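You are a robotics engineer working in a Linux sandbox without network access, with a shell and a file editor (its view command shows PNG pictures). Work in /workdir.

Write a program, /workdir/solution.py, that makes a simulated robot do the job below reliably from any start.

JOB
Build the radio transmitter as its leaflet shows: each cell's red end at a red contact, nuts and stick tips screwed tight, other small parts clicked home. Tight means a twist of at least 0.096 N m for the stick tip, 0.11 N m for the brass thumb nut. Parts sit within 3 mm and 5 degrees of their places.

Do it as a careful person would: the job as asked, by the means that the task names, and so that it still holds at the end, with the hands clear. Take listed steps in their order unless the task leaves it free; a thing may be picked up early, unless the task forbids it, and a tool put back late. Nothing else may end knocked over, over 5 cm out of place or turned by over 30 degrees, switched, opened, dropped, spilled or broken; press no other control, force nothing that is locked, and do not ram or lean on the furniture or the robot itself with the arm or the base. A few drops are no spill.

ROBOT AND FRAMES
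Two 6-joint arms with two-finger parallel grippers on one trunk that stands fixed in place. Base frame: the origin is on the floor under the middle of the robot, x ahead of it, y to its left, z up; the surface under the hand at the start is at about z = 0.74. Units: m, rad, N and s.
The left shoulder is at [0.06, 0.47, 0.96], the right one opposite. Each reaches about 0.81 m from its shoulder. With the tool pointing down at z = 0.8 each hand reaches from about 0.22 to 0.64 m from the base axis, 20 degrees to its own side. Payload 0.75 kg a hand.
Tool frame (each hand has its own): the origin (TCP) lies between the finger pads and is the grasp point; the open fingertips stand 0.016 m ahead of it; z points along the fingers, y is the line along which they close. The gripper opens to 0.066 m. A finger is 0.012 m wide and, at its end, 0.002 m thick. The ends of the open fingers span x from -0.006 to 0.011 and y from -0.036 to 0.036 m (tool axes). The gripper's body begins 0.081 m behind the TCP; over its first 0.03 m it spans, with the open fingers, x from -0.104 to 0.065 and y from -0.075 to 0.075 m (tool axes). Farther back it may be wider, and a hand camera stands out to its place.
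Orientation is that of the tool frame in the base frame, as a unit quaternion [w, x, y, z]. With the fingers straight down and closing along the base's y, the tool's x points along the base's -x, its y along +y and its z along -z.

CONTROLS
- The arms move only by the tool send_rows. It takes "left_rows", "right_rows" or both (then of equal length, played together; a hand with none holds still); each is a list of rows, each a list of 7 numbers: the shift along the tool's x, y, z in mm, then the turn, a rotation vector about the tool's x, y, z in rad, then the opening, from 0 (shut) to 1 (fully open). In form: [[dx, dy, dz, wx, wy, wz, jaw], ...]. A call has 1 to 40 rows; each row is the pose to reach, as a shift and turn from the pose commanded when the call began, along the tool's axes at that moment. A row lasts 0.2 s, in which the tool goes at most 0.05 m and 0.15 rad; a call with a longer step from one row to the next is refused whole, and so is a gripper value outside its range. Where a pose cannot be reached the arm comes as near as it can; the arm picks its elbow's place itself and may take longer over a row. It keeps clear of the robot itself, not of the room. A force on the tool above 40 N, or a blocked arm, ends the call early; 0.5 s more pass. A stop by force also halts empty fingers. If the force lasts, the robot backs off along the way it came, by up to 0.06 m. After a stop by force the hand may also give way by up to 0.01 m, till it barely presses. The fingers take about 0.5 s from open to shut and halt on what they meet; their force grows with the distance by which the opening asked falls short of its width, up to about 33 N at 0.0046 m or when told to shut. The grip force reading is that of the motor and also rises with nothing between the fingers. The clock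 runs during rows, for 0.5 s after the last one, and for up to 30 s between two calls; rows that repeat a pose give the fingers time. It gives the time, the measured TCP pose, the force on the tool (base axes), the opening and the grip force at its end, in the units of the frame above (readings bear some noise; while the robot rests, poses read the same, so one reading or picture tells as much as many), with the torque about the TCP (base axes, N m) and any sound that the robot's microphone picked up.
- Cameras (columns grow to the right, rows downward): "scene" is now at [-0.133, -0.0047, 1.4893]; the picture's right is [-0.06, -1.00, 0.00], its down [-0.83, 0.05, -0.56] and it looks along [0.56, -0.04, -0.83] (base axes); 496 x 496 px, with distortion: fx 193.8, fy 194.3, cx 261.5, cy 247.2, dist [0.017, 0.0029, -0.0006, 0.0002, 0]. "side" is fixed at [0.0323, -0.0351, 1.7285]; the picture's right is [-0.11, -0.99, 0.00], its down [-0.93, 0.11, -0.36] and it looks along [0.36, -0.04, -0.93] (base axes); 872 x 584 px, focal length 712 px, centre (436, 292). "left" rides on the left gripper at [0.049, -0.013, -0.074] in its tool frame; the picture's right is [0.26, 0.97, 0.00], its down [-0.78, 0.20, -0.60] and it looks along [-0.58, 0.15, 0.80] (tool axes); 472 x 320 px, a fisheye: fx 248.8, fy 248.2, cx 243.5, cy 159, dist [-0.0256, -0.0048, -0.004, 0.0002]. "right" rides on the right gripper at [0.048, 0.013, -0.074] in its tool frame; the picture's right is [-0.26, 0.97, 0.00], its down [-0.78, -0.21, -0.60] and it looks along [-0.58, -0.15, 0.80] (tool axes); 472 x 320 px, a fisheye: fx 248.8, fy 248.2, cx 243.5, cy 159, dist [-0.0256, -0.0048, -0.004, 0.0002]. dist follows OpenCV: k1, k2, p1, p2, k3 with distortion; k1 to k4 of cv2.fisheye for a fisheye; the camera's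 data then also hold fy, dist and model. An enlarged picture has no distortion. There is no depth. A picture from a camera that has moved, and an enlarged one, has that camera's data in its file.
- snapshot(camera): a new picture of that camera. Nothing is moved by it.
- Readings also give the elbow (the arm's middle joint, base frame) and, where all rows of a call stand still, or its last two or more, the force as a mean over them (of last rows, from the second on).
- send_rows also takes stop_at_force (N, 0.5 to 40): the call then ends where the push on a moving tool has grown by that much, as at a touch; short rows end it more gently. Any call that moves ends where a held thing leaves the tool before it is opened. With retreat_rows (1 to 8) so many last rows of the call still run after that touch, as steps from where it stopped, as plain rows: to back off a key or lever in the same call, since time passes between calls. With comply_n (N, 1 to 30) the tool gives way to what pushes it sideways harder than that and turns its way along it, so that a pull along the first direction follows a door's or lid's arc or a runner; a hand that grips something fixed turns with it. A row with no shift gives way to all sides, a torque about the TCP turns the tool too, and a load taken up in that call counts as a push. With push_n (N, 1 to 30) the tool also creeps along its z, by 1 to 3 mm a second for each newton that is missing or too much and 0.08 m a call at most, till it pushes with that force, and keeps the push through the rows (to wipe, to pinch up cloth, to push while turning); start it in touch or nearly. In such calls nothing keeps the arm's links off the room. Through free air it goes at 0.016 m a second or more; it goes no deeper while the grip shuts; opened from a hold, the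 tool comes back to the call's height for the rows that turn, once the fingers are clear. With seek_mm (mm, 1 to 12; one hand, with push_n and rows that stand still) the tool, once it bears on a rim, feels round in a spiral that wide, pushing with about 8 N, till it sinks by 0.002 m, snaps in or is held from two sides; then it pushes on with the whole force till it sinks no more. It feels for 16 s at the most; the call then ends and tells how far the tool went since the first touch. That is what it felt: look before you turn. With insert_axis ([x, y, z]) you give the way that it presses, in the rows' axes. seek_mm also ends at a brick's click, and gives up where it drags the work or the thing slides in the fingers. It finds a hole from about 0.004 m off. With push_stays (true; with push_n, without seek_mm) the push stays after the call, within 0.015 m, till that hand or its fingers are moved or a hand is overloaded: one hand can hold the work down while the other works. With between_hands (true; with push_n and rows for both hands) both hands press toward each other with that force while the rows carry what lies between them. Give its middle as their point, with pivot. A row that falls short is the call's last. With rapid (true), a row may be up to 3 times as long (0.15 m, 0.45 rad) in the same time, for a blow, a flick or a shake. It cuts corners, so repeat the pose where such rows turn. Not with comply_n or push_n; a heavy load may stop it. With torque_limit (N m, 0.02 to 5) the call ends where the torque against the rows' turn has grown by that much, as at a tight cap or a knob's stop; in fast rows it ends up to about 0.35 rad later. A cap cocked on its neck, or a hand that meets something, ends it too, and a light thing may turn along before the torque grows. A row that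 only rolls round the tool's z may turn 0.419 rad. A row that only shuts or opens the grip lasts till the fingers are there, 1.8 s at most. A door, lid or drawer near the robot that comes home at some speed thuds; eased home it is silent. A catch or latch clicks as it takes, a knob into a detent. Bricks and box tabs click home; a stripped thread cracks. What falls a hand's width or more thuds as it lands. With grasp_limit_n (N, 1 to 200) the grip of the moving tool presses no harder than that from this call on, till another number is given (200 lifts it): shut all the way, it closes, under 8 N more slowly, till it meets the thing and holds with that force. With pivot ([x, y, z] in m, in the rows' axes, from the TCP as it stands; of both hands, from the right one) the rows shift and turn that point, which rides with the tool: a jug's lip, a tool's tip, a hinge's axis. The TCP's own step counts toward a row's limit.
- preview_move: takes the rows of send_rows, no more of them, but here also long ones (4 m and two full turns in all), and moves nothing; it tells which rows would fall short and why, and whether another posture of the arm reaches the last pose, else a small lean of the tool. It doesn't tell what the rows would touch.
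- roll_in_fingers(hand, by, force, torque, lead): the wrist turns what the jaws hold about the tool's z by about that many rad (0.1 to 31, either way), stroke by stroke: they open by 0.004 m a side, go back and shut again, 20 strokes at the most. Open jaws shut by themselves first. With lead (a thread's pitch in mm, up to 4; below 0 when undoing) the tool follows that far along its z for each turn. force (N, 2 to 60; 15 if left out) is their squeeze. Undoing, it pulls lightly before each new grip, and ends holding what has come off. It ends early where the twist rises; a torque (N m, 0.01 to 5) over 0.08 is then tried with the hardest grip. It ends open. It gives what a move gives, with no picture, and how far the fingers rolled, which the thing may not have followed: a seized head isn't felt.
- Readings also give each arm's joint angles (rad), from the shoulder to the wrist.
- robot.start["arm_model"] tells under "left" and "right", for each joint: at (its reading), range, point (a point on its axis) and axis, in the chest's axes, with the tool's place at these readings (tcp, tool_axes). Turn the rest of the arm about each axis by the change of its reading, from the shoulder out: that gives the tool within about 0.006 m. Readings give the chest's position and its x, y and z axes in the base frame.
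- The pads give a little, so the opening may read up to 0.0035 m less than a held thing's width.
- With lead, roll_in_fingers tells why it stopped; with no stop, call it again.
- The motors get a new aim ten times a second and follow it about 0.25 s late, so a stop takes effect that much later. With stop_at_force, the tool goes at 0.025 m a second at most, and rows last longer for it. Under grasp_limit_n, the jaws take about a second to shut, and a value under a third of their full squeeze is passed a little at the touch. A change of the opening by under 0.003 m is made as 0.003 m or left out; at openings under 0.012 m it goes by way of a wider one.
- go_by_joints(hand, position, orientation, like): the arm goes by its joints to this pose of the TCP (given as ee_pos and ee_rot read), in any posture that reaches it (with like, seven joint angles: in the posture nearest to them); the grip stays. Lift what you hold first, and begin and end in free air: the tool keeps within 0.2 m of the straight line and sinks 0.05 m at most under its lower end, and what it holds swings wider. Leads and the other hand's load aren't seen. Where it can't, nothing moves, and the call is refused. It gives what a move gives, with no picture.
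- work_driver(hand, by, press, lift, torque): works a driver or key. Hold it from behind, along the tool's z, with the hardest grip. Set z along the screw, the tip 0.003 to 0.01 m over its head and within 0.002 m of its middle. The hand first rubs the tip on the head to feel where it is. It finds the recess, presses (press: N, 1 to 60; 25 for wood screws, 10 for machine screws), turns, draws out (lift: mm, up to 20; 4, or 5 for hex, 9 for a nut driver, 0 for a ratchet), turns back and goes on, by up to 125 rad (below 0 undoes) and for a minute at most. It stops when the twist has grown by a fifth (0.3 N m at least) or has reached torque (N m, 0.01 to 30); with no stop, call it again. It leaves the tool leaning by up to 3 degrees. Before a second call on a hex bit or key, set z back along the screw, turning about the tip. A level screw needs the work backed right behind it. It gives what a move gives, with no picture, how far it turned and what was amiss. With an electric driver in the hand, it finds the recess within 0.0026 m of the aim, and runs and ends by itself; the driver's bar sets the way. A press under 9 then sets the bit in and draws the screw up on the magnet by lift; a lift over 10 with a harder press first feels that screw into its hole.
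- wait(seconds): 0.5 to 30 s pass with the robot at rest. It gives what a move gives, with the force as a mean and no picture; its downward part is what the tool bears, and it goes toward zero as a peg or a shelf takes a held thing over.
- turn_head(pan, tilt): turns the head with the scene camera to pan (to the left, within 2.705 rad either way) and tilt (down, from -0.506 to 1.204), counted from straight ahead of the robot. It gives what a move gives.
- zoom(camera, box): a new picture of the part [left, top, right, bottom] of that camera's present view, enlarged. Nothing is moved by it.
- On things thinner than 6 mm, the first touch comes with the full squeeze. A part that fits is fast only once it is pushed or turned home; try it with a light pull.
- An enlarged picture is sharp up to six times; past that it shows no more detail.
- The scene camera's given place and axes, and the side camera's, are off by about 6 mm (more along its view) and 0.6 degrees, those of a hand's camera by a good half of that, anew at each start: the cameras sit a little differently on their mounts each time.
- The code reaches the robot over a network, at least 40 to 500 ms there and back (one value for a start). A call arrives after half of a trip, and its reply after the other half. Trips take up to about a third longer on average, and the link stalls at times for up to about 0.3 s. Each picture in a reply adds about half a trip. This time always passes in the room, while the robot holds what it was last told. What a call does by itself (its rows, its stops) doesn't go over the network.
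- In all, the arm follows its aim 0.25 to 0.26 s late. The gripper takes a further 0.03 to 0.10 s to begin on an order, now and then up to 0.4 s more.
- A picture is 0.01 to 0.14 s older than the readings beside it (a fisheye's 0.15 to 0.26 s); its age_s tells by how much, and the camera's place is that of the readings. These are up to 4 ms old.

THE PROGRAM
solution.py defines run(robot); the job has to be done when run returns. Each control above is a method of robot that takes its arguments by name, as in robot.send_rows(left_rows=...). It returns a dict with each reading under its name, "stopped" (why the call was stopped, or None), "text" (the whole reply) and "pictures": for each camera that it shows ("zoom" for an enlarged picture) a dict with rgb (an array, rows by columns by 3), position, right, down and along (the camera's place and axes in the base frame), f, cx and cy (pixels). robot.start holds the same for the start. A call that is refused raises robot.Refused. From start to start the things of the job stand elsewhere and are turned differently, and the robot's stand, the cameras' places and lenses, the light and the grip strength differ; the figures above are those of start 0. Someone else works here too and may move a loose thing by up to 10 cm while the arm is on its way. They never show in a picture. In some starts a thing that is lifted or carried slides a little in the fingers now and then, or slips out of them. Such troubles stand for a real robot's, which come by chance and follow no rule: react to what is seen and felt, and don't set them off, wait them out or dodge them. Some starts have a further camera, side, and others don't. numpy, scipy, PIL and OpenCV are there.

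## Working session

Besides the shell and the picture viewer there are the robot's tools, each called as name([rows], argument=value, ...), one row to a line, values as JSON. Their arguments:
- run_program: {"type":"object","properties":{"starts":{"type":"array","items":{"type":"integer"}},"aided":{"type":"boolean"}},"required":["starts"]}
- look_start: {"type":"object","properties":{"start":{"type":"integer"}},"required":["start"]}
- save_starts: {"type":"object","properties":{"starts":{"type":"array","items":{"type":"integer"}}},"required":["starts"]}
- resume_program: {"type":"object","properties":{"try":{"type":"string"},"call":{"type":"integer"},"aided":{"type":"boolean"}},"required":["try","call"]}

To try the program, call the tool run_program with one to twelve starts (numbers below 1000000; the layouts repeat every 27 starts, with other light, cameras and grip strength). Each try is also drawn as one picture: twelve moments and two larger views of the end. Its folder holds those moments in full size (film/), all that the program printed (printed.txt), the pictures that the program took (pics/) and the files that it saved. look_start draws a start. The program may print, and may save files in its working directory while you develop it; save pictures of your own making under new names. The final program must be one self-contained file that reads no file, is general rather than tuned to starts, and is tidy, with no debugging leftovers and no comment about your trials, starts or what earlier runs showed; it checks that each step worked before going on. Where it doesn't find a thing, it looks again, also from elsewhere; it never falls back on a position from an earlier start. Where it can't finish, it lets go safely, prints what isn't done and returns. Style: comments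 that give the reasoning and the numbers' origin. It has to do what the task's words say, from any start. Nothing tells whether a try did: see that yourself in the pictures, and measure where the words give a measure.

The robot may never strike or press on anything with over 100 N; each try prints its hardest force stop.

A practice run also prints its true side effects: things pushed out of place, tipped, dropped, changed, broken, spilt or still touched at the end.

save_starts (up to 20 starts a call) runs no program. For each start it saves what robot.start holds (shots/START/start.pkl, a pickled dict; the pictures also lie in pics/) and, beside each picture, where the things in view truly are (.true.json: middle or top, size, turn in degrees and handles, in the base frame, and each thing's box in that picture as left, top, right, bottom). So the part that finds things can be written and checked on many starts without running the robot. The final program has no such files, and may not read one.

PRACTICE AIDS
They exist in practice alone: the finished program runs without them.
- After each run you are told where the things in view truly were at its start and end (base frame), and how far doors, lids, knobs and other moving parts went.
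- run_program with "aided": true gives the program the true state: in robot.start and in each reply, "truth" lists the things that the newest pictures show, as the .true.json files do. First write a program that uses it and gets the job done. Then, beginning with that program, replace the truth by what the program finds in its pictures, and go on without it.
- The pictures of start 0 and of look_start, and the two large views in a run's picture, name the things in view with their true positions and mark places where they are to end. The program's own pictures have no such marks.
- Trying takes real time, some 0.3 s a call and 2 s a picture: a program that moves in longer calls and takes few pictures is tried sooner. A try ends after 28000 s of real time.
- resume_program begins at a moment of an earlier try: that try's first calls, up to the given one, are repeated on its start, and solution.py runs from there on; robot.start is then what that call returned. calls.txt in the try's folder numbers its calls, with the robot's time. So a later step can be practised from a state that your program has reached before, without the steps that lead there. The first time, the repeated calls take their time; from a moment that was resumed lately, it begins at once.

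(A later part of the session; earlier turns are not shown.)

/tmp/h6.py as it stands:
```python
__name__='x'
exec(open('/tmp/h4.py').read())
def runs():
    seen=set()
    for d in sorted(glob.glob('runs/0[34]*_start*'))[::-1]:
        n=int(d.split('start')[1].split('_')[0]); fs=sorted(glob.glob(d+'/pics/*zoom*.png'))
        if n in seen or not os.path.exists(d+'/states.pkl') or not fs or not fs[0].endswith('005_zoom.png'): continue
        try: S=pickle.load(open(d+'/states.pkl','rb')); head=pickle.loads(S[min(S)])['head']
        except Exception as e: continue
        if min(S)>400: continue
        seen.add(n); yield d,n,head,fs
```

View /tmp/m.png

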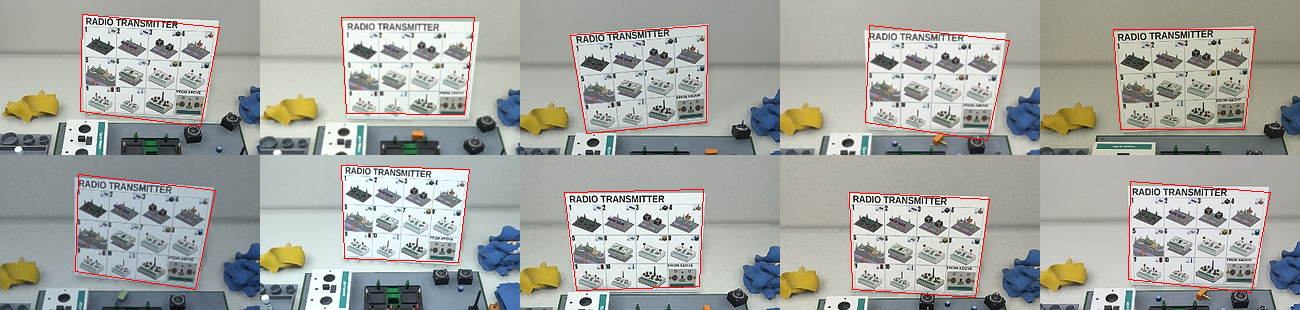

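```bash
cd /workdir && wc -l src/*.py && cat src/15_kit.py && cat /tmp/h8.py
```

```text
    16 src/00_head.py
   182 src/10_geometry.py
   134 src/15_kit.py
   285 src/20_vision.py
   261 src/25_finding.py
    68 src/30_kinematics.py
   325 src/40_hand.py
   306 src/50_planning.py
   295 src/60_bench.py
   383 src/70_skills.py
   230 src/80_job.py
  2485 total
# ----------------------------------------------------------------------------------------------
# The kit. Sizes are measured in hand-camera pictures, to about 0.3 mm. The bench frame has its
# origin on the board's top under the case's middle, x towards the leaflet and y to the left.
# A part's own frame has its origin in the middle of its underside, z up as it is fitted.
# ----------------------------------------------------------------------------------------------

TABLE = -8.0                                # the board is this thick
BOARD_X, BOARD_Y = (-200, 138), (-299, 299)
AERIAL_HOLDER = pose((-50, -255, 1))


def board_pieces():
    pieces = [block(-31.8, 0, 337.2, 597.6, TABLE + 1, 0, 'wood', top='board'),
              block(-35.5, 0, 369, 619.2, TABLE, TABLE + 1, 'mat')]
    pieces += fence(*AERIAL_HOLDER[:2, 3], 17, 17, 6, 0, 12, 'black')
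    pieces += fence(-145, -60, 7.4, 31.4, 9.2, 0, 8.4, 'black')     # for the display
    for y in (-150, -195):                                          # for the stick tips
        pieces += fence(-165, y, 15, 15, 4, 0, 5, 'black')
    return pieces + [block(x + a * 11.9, 215 + b * 22.3, 3.8, 4.3, 0, 4.7, 'black')     # cradles for the cells
                     for x in (-170, -125) for a in (-1, 1) for b in (-1, 1)]


def case_pieces():
    pieces = [block(0, 0, 132, 190, 0, 5.5, 'black'), block(15, 0, 84, 46, 5.5, 5.6, 'green')]
    pieces += fence(0, 0, 120, 178.3, 2.1, 5.5, 11.4, 'black')      # the rim that centres the cover
    pieces += fence(42, 0, 25, 37, 2.1, 5.6, 11.5, 'black')         # the radio's socket
    pieces += fence(-12, 0, 8, 32, 1.6, 5.6, 23, 'black') + [block(-12, 0, 8, 32, 5.6, 16, 'hole')]     # the display's
    for s in (1, -1):
        pieces += fence(6, s * 52, 47, 47, 2.2, 5.5, 11.5, 'black')                     # a stick unit's
        pot, stud, y = (51, s * 48), (6, s * 84), s * 41
        pieces += [rod(4.9, 5.5, 27.4, 'black', pot), rod(6.5, 27.4, 33.6, 'green', pot),
                   rod(2.9, 33.6, 50.4, 'metal', pot),
                   rod(4.35, 5.5, 37, 'brass', stud, sides=6, phase=np.pi / 6), rod(2.4, 37, 47.8, 'metal', stud)]
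        # A cell's bay: its bed, a red contact at the -y end, a black one, and four clips.
        pieces += [block(-44, y, 13.9, 66.5, 5.5, 8.6, 'black'), block(-44, y - 34.6, 17.5, 2.65, 5.5, 21.4, 'red'),
                   block(-44, y + 34.6, 17.5, 2.65, 5.5, 21.4, 'black')]
        pieces += [block(-44 + a * 10.9, y + b * 25, 2, 7.5, 5.5, 17.9, 'black') for a in (1, -1) for b in (1, -1)]
    return pieces


def cover_pieces():
    """Holes are drawn as thin dark discs."""
    pieces = [block(0, 0, 132, 190, 0, 34, 'metal', top='white'), block(10.5, 0, 21.4, 13, 34, 50, 'black'),
              block(-47, 0, 21.7, 167, 34, 34.05, 'teal'), block(-12, 0, 18.3, 37.2, 34, 34.05, 'black'),
              rod(4.9, 34, 34.05, 'hole', (42, 0), sides=12)]
    for s in (1, -1):
        pieces += [rod(19.8, 34, 34.05, 'black', (6, s * 52), sides=32), rod(3, 34, 34.05, 'black', (6, s * 84), sides=12),
                   rod(4.4, 34, 34.05, 'hole', (51, s * 48), sides=12)]
    return pieces


def finger_pieces(opening):
    """The fingers in the tool frame: wedges that thicken towards the gripper's body."""
    def section(s, x0, x1, inner, outer, z):
        return oblong((x0 + x1) / 2, s * (opening + inner + outer) / 2, x1 - x0, outer - inner, z)

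    return [piece for s in (1, -1) for piece in (
        Piece(section(s, -19, 18, 2.5, 27, -36), section(s, -1.5, 9, 0, 2.2, 16), 'black'),
        Piece(section(s, -35, 22, 5, 42, -81), section(s, -19, 18, 2.5, 27, -36), 'black'))]


BOARD, CASE = Mesh(board_pieces()), Mesh(case_pieces())
# Room kept for what stands round the board: the leaflet, which leans back by 33 degrees, the tray
# and its bottles, the shirts and the rag.
SURROUNDINGS = Mesh([Piece(oblong(280, -10, 240, 620, TABLE), oblong(360, -10, 80, 620, 250), 'table'),
                     block(-30, 522, 360, 400, TABLE, 22, 'table'), block(-15, 555, 330, 400, TABLE, 45, 'table'),
                     block(30, 560, 240, 400, TABLE, 100, 'table'), block(-30, 640, 360, 400, TABLE, 100, 'table'),
                     block(-50, -535, 260, 400, TABLE, 35, 'table'), block(220, -530, 280, 400, TABLE, 45, 'table')])
PITCH = 0.8         # of the threads
UPRIGHT, LYING, UPSIDE_DOWN = (0, 0), (0, 90), (0, 180)


@dataclass(eq=False)
class Kind:
    name: str
    pieces: list
    colour: str         # what it is told by
    symmetry: int       # in how many turns about z it looks and fits the same; 0 if it is round
    pinches: list       # places for the pads: (point, axis along which they close, width, price)
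    rests: list         # attitudes that it keeps on the board, in degrees about x and about y
    rights: float       # from so many degrees it falls back upright; half of its tipping angle
    seats: list         # its places in the case
    entry: float        # how far above its seat it may first touch
    clicks: bool = False
    twist: float = 0.0  # N m at which it counts as tight, if it is screwed on

    def __post_init__(self):
        self.mesh = Mesh(self.pieces)
        self.corners = np.unique(self.mesh.points.round(1), axis=0)
        self.middle = (self.corners.min(0) + self.corners.max(0)) / 2
        self.radius = np.linalg.norm(self.corners - self.middle, axis=1).max()


def pair(x, y, z, R=np.eye(3)):
    return [pose((x, y, z), R), pose((x, -y, z), R)]


CELL = Kind('cell', [rod(9, 0, 52, 'purple', bottom='metal'), rod(9, 52, 64.6, 'red', top='metal')], 'purple', 0,
            [((0, 0, 32.3), EY, 18, 0)], [LYING], 0,
            [shifted(T, 32.3 * EY) for T in pair(-44, 41, 17.6, rot(90 * DEG * EX))], 12.8, True)    # red end towards -y
STICK = Kind('stick unit', [block(0, 0, 46, 46, 0, 29.5, 'black'), rod(18.3, 29.5, 34.5, 'metal', top='white', sides=32),
                            rod(15.5, 34.5, 34.6, 'black', sides=32), rod(2.8, 34.5, 49.5, 'black', sides=12),
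                            rod(2.2, 49.5, 57, 'metal', sides=12)], 'black', 4,
             [((0, 0, 21), EY, 46, 0)], [UPRIGHT, LYING], 25, pair(6, 52, 5.5), 6)
RADIO = Kind('radio module', [Piece(oblong(0, 0, 21, 33, 0), oblong(0, 0, 24, 36, 1.5), 'orange'),
                              block(0, 0, 24, 36, 1.5, 16, 'orange'), rod(3.8, 16, 35, 'gold', sides=12),
                              rod(2.4, 35, 43, 'gold', sides=12)], 'orange', 2,
             [((0, 0, 11), EY, 36, 0), ((0, 0, 11), EX, 24, 0), ((0, 12, 8), EZ, 16, 0.5)]
             + [((0, 0, 25), about_z(a * DEG) @ EY, 7.6, 0.2) for a in (0, 45, 90, 135)],
             [UPRIGHT, LYING, (90, 0)], 22, [pose((42, 0, 5.5))], 6, True)
DISPLAY = Kind('display', [block(0, 0, 6, 30, 0, 7, 'black'), block(0, 0, 24, 42, 7, 8.6, 'blue'),
                           block(0, 0, 21.4, 39.4, 8.6, 19, 'chrome'),
                           block(0, 0, 17, 36, 19, 19.05, 'lime')], 'lime', 2,
               [((0, 0, z), axis, width, price)
                for z, price in ((16, 0), (11.5, 0.4)) for axis, width in ((EX, 23.6), (EY, 41.6))],
               [UPRIGHT, LYING, UPSIDE_DOWN], 0, [pose((-12, 0, 15.4))], 8.3, True)
COVER = Kind('cover', cover_pieces(), 'teal', 1, [((10.5, 0, 44), EX, 22, 0), ((10.5, 0, 44), EY, 13.5, 0.3)], [UPRIGHT], 0,
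             [pose((0, 0, 5.5))], 14)
NUT = Kind('thumb nut', [rod(6.4, 0, 3, 'gold'), rod(9.9, 3, 13, 'gold'), rod(2.8, 13, 13.05, 'bore', sides=12),
                         rod(3.8, -0.05, 0, 'bore', sides=12)], 'gold', 0,
           [((0, 0, 8.5), EY, 19.7, 0), ((0, 0, 5.5), EY, 19.7, 0.4), ((0, 0, 6.5), EZ, 13, 0.5)],
           [UPRIGHT, LYING, UPSIDE_DOWN], 20, pair(6, 84, 39.4), 8.4, twist=0.11)
KNOB = Kind('trim knob', [rod(8.85, 0, 14.6, 'blue'), rod(6.4, 14.6, 15, 'metal'), rod(3, -0.05, 0, 'hole', sides=12)], 'blue', 0,
            [((0, 0, 8.5), EY, 18, 0), ((0, 0, 6), EY, 18, 0.4), ((0, 0, 7.5), EZ, 15, 0.5)],
            [UPRIGHT, LYING, UPSIDE_DOWN], 25, pair(51, 48, 40.8), 9.6, True)
TIP = Kind('stick tip', [rod(6.3, 0, 8, 'red'), rod(6.6, 8, 20, 'red'), rod(2.8, -0.05, 0, 'hole', sides=12)], 'red', 0,
           [((0, 0, 13), EY, 13.2, 0), ((0, 0, 10), EZ, 20, 0.5), ((4, 0, 10), EZ, 20, 0.9)],
           [UPRIGHT, LYING, UPSIDE_DOWN], 15, pair(6, 52, 55.5), 7, twist=0.096)
AERIAL = Kind('aerial', [rod(6.4, 0, 26, 'black'), rod(6.4, 26, 34, 'black', r1=4.5), rod(4.5, 34, 91, 'black', r1=3.8)],
              'black', 0, [((0, 0, 20), EY, 12.8, 0), ((0, 0, 45), EY, 8.8, 0.8)], [LYING], 0, [pose((42, 0, 40.5))], 8, True)
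# The empty case can be slid about by the display's socket or, if that is too far, by a wall between the cells' bays.
EMPTY_CASE = Kind('case', CASE.pieces, 'black', 1, [((-12, 0, 19), EY, 35.2, 0), ((-12, 0, 19), EX, 11.2, 0)]
                  + [((-44, y, 17), EX, 17.5, 0.5) for y in (-6.4, 6.4)], [UPRIGHT], 0, [], 0)
LEAFLET = CELL, STICK, RADIO, DISPLAY, COVER, NUT, KNOB, TIP, AERIAL        # in the order of its steps
exec(open('/tmp/h6.py').read())
LEAN=about_y(29*DEG)
def find_leaflet(view):
    light = tone(view.smooth).mean(2)
    printed = np.tanh(np.abs(cv2.Laplacian(light, cv2.CV_32F)) / 0.03)
    across, up = np.mgrid[-210:211:7, 0:301:7]
    card = np.stack([0 * up, across, up], -1) @ about_y(29 * DEG).T + TABLE * EZ
    x, y, yaw = np.mgrid[170:231:6, -70:71:7, -12:13:2].reshape(3, -1)
    return max(pose(np.c_[x, y, 0 * x], about_z(yaw * DEG)), key=lambda T: sample(printed, view.project(apply(T, card))).sum())
out=[];ims=[]
for d,n,head,fs in runs():
    v=loadv(fs[0],head); t=time.time(); T=find_leaflet(v); t=time.time()-t
    out.append((n%27,*T[:2,3].round(),round(np.degrees(np.arctan2(T[1,0],T[0,0])),1)))
    im=v.rgb.copy(); cv2.polylines(im,[v.project(apply(T,np.array([(0,210,0),(0,-210,0),(0,-210,300),(0,210,300)])@LEAN.T+TABLE*EZ)).round().astype(np.int32)],True,(255,0,0)); ims.append(im[60:215,120:380])
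print(t,' | '.join('%d: %d %d %.0f°'%o for o in sorted(out)))
ims=ims[:10]
cv2.imwrite('/tmp/m.png',np.vstack([np.hstack(ims[:5]),np.hstack(ims[5:])])[...,::-1])
```

```bash
cd /workdir && cat src/25_finding.py
```

```text
# ----------------------------------------------------------------------------------------------
# Finding a part by its colours, in any attitude, before its edges give the exact pose.
# ----------------------------------------------------------------------------------------------

# Each colour is a ray in the plane of log(R / G) and log(B / G): its bearing and half width in
# degrees, and the distance from grey at which it begins. The grey-blue board lies at (-0.11, 0.09).
HUES = dict(purple=(72, 22, 0.24), red=(0, 16, 0.4), orange=(-44, 21, 0.33), gold=(-79, 14, 0.2),
            lime=(-112, 17, 0.13), green=(-158, 14, 0.5), teal=(176, 11, 0.28), blue=(130, 22, 0.33))


def colour_maps(view, backdrop):
    """How well each pixel fits each paint, from 0 to 1."""
    log = np.log(view.smooth + 12)
    a, b, light = log[..., 0] - log[..., 1], log[..., 2] - log[..., 1], view.smooth.mean(2)
    # Exposure and colour cast vary, so both are judged against the board where enough of it shows.
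    board = (backdrop.paint == PAINT['board']) & (np.hypot(a + 0.11, b - 0.09) < 0.2)
    if board.sum() > 2000:
        a, b, light = a - np.median(a[board]) - 0.11, b - np.median(b[board]) + 0.09, light / np.percentile(light[board], 60)
    else:
        light = light / 115
    bearing, strength = np.arctan2(b, a) / DEG, np.hypot(a, b)
    maps = {name: ramp(np.abs((bearing - middle + 180) % 360 - 180), half + 3, half - 3)
            * ramp(strength, 0.8 * least, 1.2 * least) for name, (middle, half, least) in HUES.items()}
    plain = 1 - np.max(list(maps.values()), axis=0)
    maps.update(black=plain * ramp(light, 0.8, 0.6), white=plain * (0.4 + 0.6 * ramp(light, 1.05, 1.35)),
                hole=ramp(light, 0.7, 0.4), metal=0.6 * plain, chrome=0.3 + 0.3 * plain)
    # A lamp's glare on the display's glass speaks neither for it nor against it.
    maps['lime'] = np.maximum(maps['lime'], 0.5 * ramp(view.smooth.min(2), 190, 220))
    return maps


@functools.cache
class Looks:
    """A part from 160 sides: for each, points spread evenly over its outline's area, and their paints."""

    def __init__(self, kind, points=110):
        mesh, self.middle, self.radius = kind.mesh, kind.middle, kind.radius
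        z, a = np.linspace(-0.994, 0.994, 160), np.arange(160) * np.pi * (3 - np.sqrt(5))
        self.sides = np.c_[np.sqrt(1 - z ** 2) * np.cos(a), np.sqrt(1 - z ** 2) * np.sin(a), z]
        self.corners = kind.corners[np.unique((kind.corners @ self.sides.T).argmax(0))] - self.middle
        self.points, self.paints, self.areas, rng = [], [], [], np.random.default_rng(0)
        view = View(np.zeros((64, 64, 3)), 31 * 1000 / self.radius, 31.5, 31.5, None)
        for side in self.sides:
            view.T = pose(self.middle + 1000 * side, swing(EZ, -side))
            drawing = Drawing(view, [(mesh, np.eye(4))])
            rows, columns = np.nonzero(drawing.owner >= 0)
            self.areas.append(len(rows) * (self.radius / 31) ** 2)
            some = ((np.arange(points) + rng.random(points)) * len(rows) / points).astype(int)
            rows, columns = rows[some], columns[some]
            rays = np.c_[(np.c_[columns, rows] - view.centre) / view.f, np.ones(points)]
            self.points.append(apply(view.T, rays / drawing.nearness[rows, columns][:, None]) - self.middle)
            self.paints.append(drawing.paint[rows, columns])
        self.points, self.areas = np.array(self.points, np.float32), np.array(self.areas)
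        self.used, paints = np.unique(self.paints, return_inverse=True)
        self.paints = paints.reshape(len(self.sides), points)


class Evidence:
    """What one view says for and against a part at a given pose near a point."""

    def __init__(self, view, maps, backdrop, looks, near):
        self.view, self.looks = view, looks
        depth = apply(inv(view.T), near)[2]
        self.scale = view.f / depth
        half = int(self.scale * (2 * looks.radius + 15))
        middle = np.clip(np.round(view.project(near)).astype(int), 0, np.array(view.size) - 1)
        self.corner = np.maximum(middle - half, 0)
        box = np.s_[self.corner[1]:middle[1] + half + 1, self.corner[0]:middle[0] + half + 1]
        hidden = backdrop.nearness[box] > 1 / max(depth - looks.radius, 10)
        self.gains = []
        for paint in looks.used:
            name = list(PAINTS)[paint]
            gain = 2 * maps[name][box] - 1 if name in maps else np.zeros(hidden.shape, np.float32)
            # The colour of a known thing is no sign of the part, nor is the lack of it behind one.
            known = cv2.dilate((backdrop.paint[box] == paint).astype(np.uint8), np.ones((5, 5))) > 0
            self.gains.append(np.where(hidden, 0, np.where(known, np.minimum(gain, 0), gain)).astype(np.float32))
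        self.blur(0.3)

    def blur(self, mm):
        self.blurred = np.pad([cv2.GaussianBlur(g, (0, 0), mm * self.scale) for g in self.gains], ((0, 0), (1, 1), (1, 1)))

    def weigh(self, middles, turns):
        """For many poses: the mean gain over the outline, and its area."""
        view, looks = self.view, self.looks
        side = (np.einsum('nij,ni->nj', turns, view.T[:3, 3] - middles) @ looks.sides.T).argmax(1)
        to_camera = (view.T[:3, :3].T @ turns).astype(np.float32)
        c = looks.points[side] @ to_camera.transpose(0, 2, 1) + apply(inv(view.T), middles)[:, None].astype(np.float32)
        pixels = (view.f * c[..., :2] / c[..., 2:] + (view.centre - self.corner + 1.5)).astype(np.int32)
        rows, columns = (np.clip(pixels[..., 1 - k], 0, self.blurred.shape[1 + k] - 1) for k in (0, 1))
        return self.blurred[looks.paints[side], rows, columns].mean(1), looks.areas[side]


def unsteadiness(kind, turns):
    """The angle between each attitude and the nearest in which the part stands or lies still on the level."""
    up = turns[..., 2, :]
    tilts = np.array([0] + [max(rest) for rest in kind.rests]) * DEG
    angle = np.abs(np.arccos(up[..., 2:].clip(-1, 1)) - tilts).min(-1)
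    return np.maximum(angle, np.arccos(np.abs(up).max(-1).clip(0, 1))) if kind.symmetry else angle


def colour_merit(kind, evidence, ground, middles, turns, lenience=0.0):
    """The share of a typical outline that is rightly coloured, less the share that is wrongly so."""
    looks = Looks(kind)
    merit = np.mean([(gain + lenience) * area for gain, area in (e.weigh(middles, turns) for e in evidence)], axis=0)
    # A loose part neither sinks into the ground nor floats over it. It seldom leans, which helps a single view.
    corners = looks.corners @ turns.transpose(0, 2, 1) + middles[:, None]
    sunk = (ground.under(corners, -3) - corners[..., 2]).max(1)
    afloat = (corners[..., 2] - ground.under(corners, 3)).min(1)
    return (merit / looks.areas.mean() - 0.004 * np.maximum(sunk - 1, 0) ** 2 - 0.002 * np.maximum(afloat - 1, 0) ** 2
            - 0.12 / len(evidence) ** 2 * ramp(unsteadiness(kind, turns), 0, 20 * DEG))


def colour_poses(kind, evidence, ground, near, guess=None, most=3):
    """The distinct poses that best explain the colours round a point, best first.

    With several views the point is about the part's middle; with one it is any spot of its colour.
    With a guess, the part leans up to about 25 degrees from that pose, on the same footing.
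    """
    looks, rng, doubt = Looks(kind), np.random.default_rng(0), min(4 + 0.2 * kind.radius, 10)
    rests = Rotation.from_euler('xy', [UPRIGHT] + kind.rests, degrees=True).as_matrix()
    turns = np.concatenate([Rotation.random(1000 if len(evidence) == 1 else 4000, random_state=0).as_matrix(),
                            about_z(rng.uniform(0, 2 * np.pi, 3000)) @ rests[rng.integers(len(rests), size=3000)]])
    middles = near + rng.normal(size=(len(turns), 3)) * (0.3 if len(evidence) == 1 else 0.7) * doubt
    if guess is not None:
        turns = Rotation.from_rotvec(rng.normal(size=(1500, 3)) * 12 * DEG).as_matrix() @ guess[:3, :3]
        middles = guess[:3, 3] + turns @ kind.middle + rng.normal(size=(len(turns), 3)) * (1.5, 1.5, 0)
    elif len(evidence) == 1:
        coloured = looks.points[looks.used[looks.paints] == PAINT[kind.colour]]
        middles -= np.einsum('nij,nj->ni', turns, rng.choice(coloured, len(turns)))
        # One view tells no distance; the part lies where the line of sight sets it on the ground.
        sight = unit(near - evidence[0].view.T[:3, 3])
        middles += np.outer(ground.under(near, -8) - (turns[:, 2] @ looks.corners.T).min(1) - middles[:, 2], sight / sight[2])
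    keep = 60
    for step in (1.0, 0.8, 0.6, 0.45, 0.35, 0.25, 0.18, 0.12, 0.08):
        for e in evidence:
            e.blur(max(0.4 * step * doubt, 0.3))
        # Blur dilutes a colour, which must not favour the poses with the smallest outline.
        merit = colour_merit(kind, evidence, ground, middles, turns, max(0.6 * step - 0.1, 0))
        # Each line of descent goes on by itself, so that different attitudes stay in the race.
        best = np.argsort(-merit)[:keep] if step == 1 else merit.reshape(-1, 20).argmax(1) + 20 * np.arange(len(merit) // 20)
        best = best[np.argsort(-merit[best])[:keep]]
        found, keep = (middles[best], turns[best]), max(int(0.8 * keep), 16)
        jolt = rng.normal(size=(len(best), 20, 6)) * step * rng.uniform(0.2, 1, (len(best), 20, 1))
        jolt[:, 0], jolt[:, :10, 2:5] = 0, 0            # half of the jolts only slide and spin on the level
        middles = (found[0][:, None] + doubt * jolt[..., :3]).reshape(-1, 3)
        turns = (Rotation.from_rotvec(min(0.35, 1.2 * doubt / kind.radius) * jolt[..., 3:].reshape(-1, 3)).as_matrix()
                 @ np.repeat(found[1], 20, 0))
    poses = []
    for middle, turn in zip(*found):
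        T = pose(middle - turn @ kind.middle, turn)
        if all(mismatch(T, other, kind.symmetry)[1] > 25 * DEG for other in poses):
            poses.append(T)
    return poses[:most]


def colour_spots(view, maps, backdrop, ground, kind):
    """Points on the table near which the kind's colour shows and no known thing accounts for it, likeliest first."""
    known = np.isin(backdrop.paint, [PAINT[name] for name in PAINTS if name not in ('table', 'board', 'wood', 'mat')
                                     and (name == kind.colour or kind.colour == 'black')])
    scale = view.f / np.linalg.norm(view.T[:3, 3] - view.on_level(view.centre, 0))
    shown = maps[kind.colour] * (cv2.dilate(known.astype(np.uint8), np.ones((int(4 * scale) | 1,) * 2)) == 0)
    size = scale * min(0.25 * np.sqrt(Looks(kind).areas.mean()), 9)
    # A spot stands out from what is round it, unlike a shirt of the same colour.
    response = cv2.GaussianBlur(shown, (0, 0), size) - cv2.blur(shown, (int(12 * size),) * 2)
    rows, columns = np.nonzero((response > 0.08) & (response == cv2.dilate(response, np.ones((int(4 * size) | 1,) * 2))))
    spots = []
    for k in np.argsort(-response[rows, columns]):
        # The line of sight ends where it comes within half a part's height of the ground.
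        line = np.array([view.on_level((columns[k], rows[k]), z) for z in range(70, -10, -2)])
        spot = line[np.argmax(line[:, 2] - ground.under(line, -8) <= min(kind.middle[2], 25))]
        if -255 < spot[0] < 175 and abs(spot[1]) < 335:
            spots.append(spot)
    return spots


def nearest_twin(T, like, symmetry):
    """Of the poses that look the same as T (symmetry: how many per turn about z, 0 if round), the one nearest to like."""
    R = T[:3, :3].T @ like[:3, :3]
    spin = np.arctan2(R[1, 0] - R[0, 1], R[0, 0] + R[1, 1])
    if symmetry:
        spin = np.round(spin * symmetry / (2 * np.pi)) * 2 * np.pi / symmetry
    return T @ pose(R=about_z(spin))


def mismatch(T, U, symmetry):
    """The distance and the angle between two poses of a part."""
    g = gap(nearest_twin(T, U, symmetry), U)
    return np.linalg.norm(g[:3]), np.linalg.norm(g[3:])


@dataclass
class Shot:
    """A view with its colour maps and a drawing of the known things in it."""
    view: View
    backdrop: Drawing

    def __post_init__(self):
        self.maps = colour_maps(self.view, self.backdrop)

    def evidence(self, kind, near):
        return Evidence(self.view, self.maps, self.backdrop, Looks(kind), near)


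def fit_in(shots, mesh, T, cov, play=0.0, seek=True):
    return align([shot.view for shot in shots], mesh, T, cov, [shot.backdrop for shot in shots], play, seek)


def merit_of(kind, shots, ground, T):
    middle = apply(T, kind.middle)
    return colour_merit(kind, [shot.evidence(kind, middle) for shot in shots], ground, middle[None], T[None, :3, :3])[0]


def ribbing(view, T, z):
    """How much the brightness ripples round the near side of a stick tip, z mm from its holed end."""
    x, y, _ = apply(inv(T), view.T[:3, 3])
    a = np.arctan2(y, x) + np.linspace(-0.8, 0.8, 33)
    bands = np.array([ring(6.4 * np.c_[np.cos(a), np.sin(a)], z + dz) for dz in (-1, 0, 1)])
    return np.abs(np.diff(tone(sample(view.smooth, view.project(apply(T, bands)))).mean((0, 2)), 2)).mean()


def at_rest(kind, ground, T, eye):
    """The nearest pose in which the part stands or lies flat on the ground, moved along a line of sight."""
    R, middle = T[:3, :3], apply(T, kind.middle)
    up = min(np.vstack([np.eye(3), -np.eye(3)] if kind.symmetry else [EZ, -EZ, unit(R[2] * (1, 1, 0))]), key=lambda u: -u @ R[2])
    R = swing(R @ up, EZ) @ R
    sight = unit(middle - eye)
    middle = middle + sight / sight[2] * (ground.under(middle, -3) - ((kind.corners - kind.middle) @ R[2]).min() - middle[2])
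    return pose(middle - R @ kind.middle, R)


def sharpened(kind, shots, ground, T):
    """A rough pose fitted to the edges: its score (about 1.5 for a good fit) and the pose."""
    size = 1.5 + 0.04 * kind.radius
    guesses, found = [(T, spread(size, np.degrees(1.3 * size / kind.radius)), 0)], []
    if len(shots) == 1:
        # In one view a tilt is hard to tell from a shift, and most parts do lie flat.
        guesses.append((at_rest(kind, ground, T, shots[0].view.T[:3, 3]),
                        spread([size, size, 0.5], [0.3, 0.3, np.degrees(1.5 * size / kind.radius)]), 0.05))
    for guess, cov, bonus in guesses:
        fit = fit_in(shots, kind.mesh, guess, cov, 0.8 * (len(shots) > 1))
        if kind is TIP and len(shots) > 1:
            # Its two ends have the same outline, but only the upper one is ribbed.
            upper, lower = (sum(ribbing(shot.view, fit.T, z) for shot in shots) for z in (15, 5))
            bonus += 0.3 * (upper - lower) / (upper + lower + 1e-6)
        found.append((merit_of(kind, shots, ground, fit.T) + fit.match + bonus, fit.T))
    return max(found, key=lambda f: f[0])


def pose_from(kind, shots, ground, guess):
    """For a part that several views show within about a centimetre of a guess: the best pose,
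    its score, and its lead over the best in another attitude."""
    near = apply(guess, kind.middle)
    poses = [guess]
    if kind is not COVER:
        poses += colour_poses(kind, [shot.evidence(kind, near) for shot in shots], ground, near)
    found = [sharpened(kind, shots, ground, T) for T in poses]
    if kind in (NUT, KNOB, TIP):
        end_for_end = max(found, key=lambda f: f[0])[1] @ about(kind.middle, about_y(np.pi))
        found.append(sharpened(kind, shots, ground, end_for_end))
    score, T = max(found, key=lambda f: f[0])
    return T, score, score - max([other for other, U in found if mismatch(T, U, kind.symmetry)[1] > 25 * DEG], default=0)
```

```bash
cd /workdir && cat src/60_bench.py
```

```text
# ----------------------------------------------------------------------------------------------
# The bench: what is known to be where, how it is looked at, and how the arms get about over it.
# ----------------------------------------------------------------------------------------------

BOARD_TOP = 748.0       # the table's height, as given, and the board's thickness
# Over the table's ends, in front of the shoulders, the arms hide nothing from the head camera.
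PARKED = {side: inverse(pose((275, -s * 30, 50), np.diag([-1.0, 1, -1]))) for side, s in (('left', 1), ('right', -1))}
SIGHT = unit([0, -0.3, 1])      # a hand camera looks at things in its picture's upper half, clear of the fingers


@dataclass(eq=False)
class Part:
    kind: Kind
    T: np.ndarray
    fast: bool = False      # whether it has clicked, or been screwed tight

    @property
    def middle(self):
        return apply(self.T, self.kind.middle)


class Bench:
    def __init__(self, robot):
        self.robot, self.rng = robot, np.random.default_rng(0)
        self.hands = [Hand(robot, side) for side in SHOULDERS]
        self.case, self.fitted, self.loose = IDENTITY, [], []       # fitted parts have poses in the case's frame
        self.head = IDENTITY                                        # from the head camera's told pose to its true one
        self.refuted = []                                           # parts that a closer look did not bear out

    # ---- what is known ----

    def assembly(self):
        return Mesh(CASE.pieces + [piece.moved(part.T) for part in self.fitted for piece in part.kind.pieces])

    def place_case(self, T):
        """Note the case's pose as a camera has it; it does stand flat on the board."""
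        self.case = pose(T[:3, 3] * (1, 1, 0), about_z(np.arctan2(T[1, 0], T[0, 0])))

    def things(self, *without):
        return ([(BOARD, IDENTITY), (CASE, self.case)] + [(part.kind.mesh, self.case @ part.T) for part in self.fitted]
                + [(part.kind.mesh, part.T) for part in self.loose if part not in without])

    def of_kind(self, kind):
        return [part for part in self.loose if part.kind is kind]

    def missing(self, kind):
        return len(kind.seats) - sum(part.kind is kind for part in self.fitted)

    def terrain(self, *without, extra=()):
        return terrain_of(self.things(*without) + [(SURROUNDINGS, IDENTITY), *extra])

    def ground(self):
        """What a loose part can rest on."""
        return terrain_of(self.things()[:2 + len(self.fitted)])

    # ---- getting about ----

    def travel(self, hand, goal, load=None):
        """Straight up as far as is needed, across by the joints, and straight down. load: a held part's corners."""
        terrain = self.terrain()
        points = np.vstack([points[::2] for points, _ in hand_shape(round(hand.width))] + ([] if load is None else [load]))
        for level in (0, 70, 100, 130, 170, 210, 260):
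            ends = [self.raised(hand, T, level) for T in (hand.T, goal)]
            first, last = (hand.model.joints(T) for T in ends)
            path = np.linspace(first, last, int(np.abs(last - first).max() / 0.04) + 2)
            # The arm trails its aim and cuts corners by about a centimetre.
            crowded = terrain.crowding(np.array([hand.model.tool(q) for q in path]), [(points, [(16, 14, 1)])]).any()
            if not crowded and clear_of_trunk(path).all():
                break
        if ends[0][2, 3] > hand.T[2, 3] + 1:
            hand.move(ends[0], 0.6)
        if hand.astray:
            hand.jump(hand.aim)
        hand.follow([last])
        if ends[1][2, 3] > goal[2, 3] + 1:
            hand.move(goal, 0.6)
        trace('travel', hand.side, level, gap(goal, hand.T)[:3])

    @staticmethod
    def raised(hand, T, level):
        """T lifted to a level, and drawn towards the shoulder if it would be out of reach there."""
        if level <= T[2, 3]:
            return T
        T = shifted(T, (level - T[2, 3]) * EZ)
        wrist = wrist_of(T) - hand.model.base[:3, 3]
        return shifted(T, -unit(wrist * (1, 1, 0)) * 1.1 * max(np.linalg.norm(wrist) - MAX_REACH - 1, 0))

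    def park(self, but=None):
        for hand in self.hands:
            if hand is not but and np.abs(hand.aim - PARKED[hand.side]).max() > 0.001:
                self.travel(hand, hand.model.tool(PARKED[hand.side]))
                hand.jump(PARKED[hand.side])
                hand.set_jaws(JAW_OPEN)

    def go_to_view(self, hand, terrain, point, size, before=(), nearest=170, least_slant=28, margin=22):
        """Bring the camera to where it sees a thing of this radius well, from another side than the views before."""
        n, rng = 2500, self.rng
        slant = rng.uniform(0, 50 * DEG, n)
        towards = about_z(rng.uniform(0, 2 * np.pi, n)) @ about_y(slant)
        eyes = point + rng.uniform(nearest, nearest + 70, n)[:, None] * towards[..., 2]
        tools = pose(eyes, towards @ about_z(rng.uniform(0, 2 * np.pi, n)) @ swing(SIGHT, -EZ)) @ inv(hand.model.mount)
        # From straight above the hand would shade the thing, and its top would glare.
        price = awkwardness(hand, tools) + 2 * ramp(slant, least_slant * DEG, (least_slant - 25) * DEG)
        price += np.linalg.norm(eyes - point, axis=1) / 200 + np.where(np.isinf(awkwardness(hand, pose(-20 * EX) @ tools)), 3, 0)
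        for view in before:
            price += 1.5 * ramp(towards[..., 2] @ unit(view.T[:3, 3] - point), np.cos(60 * DEG), 1)
            price += 0.2 * (tools[:, :3, :3] @ hand.model.mount[:3, 0]) @ view.T[:3, 0] / len(before)
        some = np.flatnonzero(np.isfinite(price))
        for offset in size * np.array([EX, -EX, EY, -EY]) / 2:
            line = point + offset + np.arange(size, nearest, 3)[:, None] * towards[some, None, :, 2]
            behind_trunk = (apply(inv(hand.model.base), line)[..., [0, 2]] < TRUNK_EDGE + 10).all(-1)
            price[some] += 0.8 * ((terrain.under(line) > line[..., 2]) | behind_trunk).any(1)
        points = np.vstack([points[::4] for points, _ in hand_shape(round(JAW_OPEN))])
        price[some] += terrain.crowding(tools[some], [(points, [(margin, margin, np.inf)])])
        if not np.isfinite(price.min()):
            raise Trouble(f'the {hand.side} camera cannot get a view')
        self.park(but=hand)
        self.travel(hand, tools[price.argmin()])
        hand.rest(2)

    def shot(self, hand, point, span, without=None):
        view = hand.look(point, span)
        return Shot(view, Drawing(view, self.things(without) + [(fingers(hand.width), hand.T)]))

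    # ---- the head camera ----

    def zoom_on(self, lens, xs, ys):
        """An enlarged picture of a patch of the bench; lens is any picture taken from the head's present place."""
        pixels = view_of(lens, self.head @ camera_pose(lens)).project(list(itertools.product(xs, ys, (0, 60))))
        size = np.array(lens['rgb'].shape[1::-1])
        half = np.clip(np.ptp(pixels, axis=0).max() / 2, size[0] / 12, size.min() / 2)
        middle = np.clip((pixels.min(0) + pixels.max(0)) / 2, half, size - half)
        picture = self.robot.zoom(camera='scene',
                                  box=[float(v) for v in (*(middle - half), *(middle + half))])['pictures']['zoom']
        return view_of(picture, self.head @ camera_pose(picture))

    def panorama(self):
        tiles = [self.zoom_on(self.lens, (-260, 180), (y - 135, y + 135)) for y in (-230, 0, 230)]
        return mosaic(tiles, np.array([-60.0, 0, 0]), (1100, 560))

    def find_board(self):
        """Sets the bench frame from the dark case on the grey board, and places the head camera by their edges."""
        for hand in self.hands:
            hand.jump(PARKED[hand.side])
        mesh, self.case, self.loose = Mesh(BOARD.pieces + CASE.pieces), IDENTITY, []
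        for pan, tilt in ((0, 0.95), (0, 0.8), (0.3, 0.95), (-0.3, 0.95)):
            self.robot.turn_head(pan=pan, tilt=tilt)
            self.lens = self.robot.snapshot(camera='scene')['pictures']['scene']
            self.head = pose((0, 0, -BOARD_TOP))
            view = self.zoom_on(self.lens, (100, 850), (-550, 550))
            self.head = inv(match_from_above(view, mesh)) @ self.head
            view = self.panorama()
            told = inv(self.head) @ view.T
            for doubt in (spread([12, 12, 8], 1.5), spread(2, 0.3)):
                fit = align([view], mesh, IDENTITY, doubt)
                view.T = inv(fit.T) @ view.T
            trace('board', fit.match, fit.count)
            if fit.match > 0.45:
                self.head = view.T @ inv(told)
                # The board is level and at a known height, whatever the head's told pose makes of it.
                origin = apply(inv(self.head), np.zeros(3))
                origin += (origin - told[:3, 3]) * (BOARD_TOP - origin[2]) / (origin[2] - told[2, 3])
                return pose(origin, about_z(-np.arctan2(self.head[1, 0], self.head[0, 0])))
        raise Trouble('the board and the case are not to be seen')

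    # ---- calibration ----

    def calibrate(self, hand):
        """Measure the arm on the case from many sides; till then it may be 2 cm from where it reads."""
        mesh, views, middle = Mesh(BOARD.pieces + CASE.pieces), [], np.array([0, 0, 15.0])
        for _ in range(20):
            known = len(hand.model.sightings)
            # Every third view takes in the holders too, which steadies the arm's figures far from the case.
            aside = np.array([-100, 110 if hand.side == 'left' else -110, 0]) * (known % 3 == 2)
            self.go_to_view(hand, self.terrain(), middle + aside, 60, views, 195, 15, 50 if known < 2 else 30)
            view = hand.look(middle + 0.6 * aside, 330 if aside.any() else 240)
            doubt = hand.model.camera_doubt(hand.q)
            for shape, cov, seek in ((CASE, doubt, True), (mesh, spread(3, 1), False)):
                others = [(part.kind.mesh, part.T) for part in self.loose] + [(BOARD, IDENTITY)] * seek
                backdrop = Drawing(view, others + [(fingers(hand.width), view.T @ inv(hand.model.mount))])
                fit = place_camera(view, shape, cov, backdrop, seek)
                view.T = fit.T
            trace('calib', hand.side, fit.match, fit.count, gap(hand.T @ hand.model.mount, fit.T)[:3])
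            if fit.match > 0.55:
                hand.model.learn(hand.q, fit.T, fit.cov)
                views.append(view)
            if len(views) == 10:
                return
        raise Trouble(f'the {hand.side} camera does not make out the case')

    # ---- finding loose parts ----

    def overview(self):
        """With the arms aside, find the case and all loose parts anew in the head camera."""
        self.park()
        view, mesh = self.panorama(), self.assembly()
        backdrop = Drawing(view, [(BOARD, IDENTITY)])
        fit = align([view], mesh, self.case, spread([3, 3, 0.3], [0.1, 0.1, 2]), [backdrop])
        if fit.match < 0.45:
            found = align([view], mesh, match_from_above(view, mesh, 40), spread([8, 8, 0.3], [0.1, 0.1, 4]), [backdrop])
            fit = max(fit, found, key=lambda f: f.match)
        trace('overview case', fit.match, gap(self.case, fit.T))
        if np.abs(apply(fit.T, CASE.points) - apply(self.case, CASE.points)).max() > 3 and fit.match > 0.45:
            self.place_case(fit.T)
        self.take_stock(view)
        trace.keep('overview', view=view, things=self.things())

    def take_stock(self, view, kinds=(COVER, CELL, RADIO, DISPLAY, STICK, AERIAL, KNOB, NUT, TIP), extra=()):
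        """Bring the list of loose parts up to date from one view; large parts first, as they hide small ones."""
        ground, before = self.ground(), self.loose
        self.loose = [part for part in before if part.kind not in kinds]
        shot = Shot(view, Drawing(view, self.things() + list(extra)))
        for kind in kinds:
            wanted = self.missing(kind)
            # A part that is merely hidden scores nothing either way, and stays on the list.
            found = [(merit_of(kind, [shot], ground, part.T) + 0.75, part) for part in before if part.kind is kind]
            if sum(score > 1.15 for score, _ in found) < wanted:
                leads = [(spot, None) for spot in colour_spots(view, shot.maps, shot.backdrop, ground, kind)[:wanted + 3]]
                for spot, guess in leads + [(apply(AERIAL_HOLDER, kind.middle), AERIAL_HOLDER)] * (kind is AERIAL):
                    poses = colour_poses(kind, [shot.evidence(kind, spot)], ground, spot, guess)
                    if merit_of(kind, [shot], ground, poses[0]) > 0.05:
                        score, T = max((sharpened(kind, [shot], ground, T) for T in poses), key=lambda f: f[0])
                        # From the head, an aerial in its holder has the outline of one that lies behind it.
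                        found.append((score + 0.4 * (guess is not None and score > 0.6), Part(kind, T)))
            trace('stock', kind.name, [(round(float(m), 2), p.middle.round().tolist()) for m, p in found])
            refuted = [part.middle for part in self.refuted if part.kind is kind]
            found = [(score - 0.3 * sum(np.linalg.norm(part.middle - p) < 10 for p in refuted), part) for score, part in found]
            kept = []
            for score, part in sorted(found, key=lambda f: -f[0]):
                if score > 0.6 and len(kept) < wanted and all(np.linalg.norm(part.middle - p.middle) > kind.radius for p in kept):
                    kept.append(part)
            self.loose += kept
            shot.backdrop = Drawing(view, [(kind.mesh, part.T) for part in kept], shot.backdrop)

    def search(self, kind):
        """Look over the board with the hand cameras, first where the case hides things from the head."""
        for x, y in ((100, 70), (100, 210), (-30, 210), (-170, 210), (-150, 70), (0, 50), (-30, 320)):
            for hand, point in zip(self.hands, np.array([(x, y, 5.0), (x, -y, 5.0)])):
                with contextlib.suppress(Trouble):
                    self.go_to_view(hand, self.terrain(), point, 40, nearest=210, least_slant=10)
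                    view = hand.look(point, 280)
                    self.take_stock(view, [kind], [(fingers(hand.width), hand.T)])
                    trace.keep('search', view=view, things=self.things())
                if self.of_kind(kind):
                    return
        self.refuted = []
        raise Trouble(f'no {kind.name} is to be seen')

    def measure(self, part, hand):
        """Sets the part's exact pose from two to four sides with a hand camera."""
        kind, ground, terrain, shots = part.kind, self.ground(), self.terrain(part), []
        for count in range(1, 5):
            self.go_to_view(hand, terrain, part.middle, min(kind.radius, 30), [s.view for s in shots], 165 + 0.4 * kind.radius)
            shots.append(self.shot(hand, part.middle, 2 * kind.radius + 55, part))
            if count > 1:
                T, score, lead = pose_from(kind, shots, ground, part.T)
                trace.keep('measure', kind=kind.name, shots=shots, T=part.T, found=T, things=self.things(part), side=hand.side)
                trace('measure', kind.name, count, score, lead, apply(T, kind.middle), T[:3, 2])
                if score > 0.6:
                    part.T = T
                if score > (1.1, 0.9, 0.7)[count - 2] and lead >= (0.25, 0.12, 0)[count - 2]:
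                    return
                if score < 0.35:
                    break
        self.loose.remove(part)
        self.refuted.append(part)
        raise Trouble(f'the {kind.name} is not where it seemed to be')


@functools.cache
def fingers_at(opening):
    return Mesh(finger_pieces(opening))


def fingers(opening):
    return fingers_at(round(opening * 2) / 2)


def match_from_above(view, mesh, turn=12):
    """The rough pose of a large thing lying on the level z = 0, by its light and dark, within turn degrees."""
    def from_above(image, middle, half, yaw=0.0):
        steps = [np.arange(-h, h + 1, 4.0) for h in half]
        points = np.stack([*np.meshgrid(*steps, indexing='ij'), np.zeros((len(steps[0]), len(steps[1])))], -1)
        return tone(sample(image, view.project(apply(pose(middle, about_z(yaw)), points))))

    middle, half = view.on_level(view.centre, 0), 4 * np.ceil(np.abs(mesh.points[:, :2]).max(0) / 4 + 4)
    template = from_above(cv2.GaussianBlur(Drawing(view, [(mesh, pose(middle))]).rgb, (0, 0), 1.5), middle, half)
    found = []
    for yaw in np.arange(-turn, turn + 1, 2) * DEG:
        scores = cv2.matchTemplate(from_above(cv2.GaussianBlur(view.smooth, (0, 0), 1.5), middle, half + 200, yaw),
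                                   template, cv2.TM_CCOEFF_NORMED)
        offset = 4.0 * np.array(np.unravel_index(scores.argmax(), scores.shape)) - 200
        found.append((scores.max(), pose(middle, about_z(yaw)) @ pose((*offset, 0))))
    trace('from above', max(f[0] for f in found))
    return max(found, key=lambda f: f[0])[1]
```

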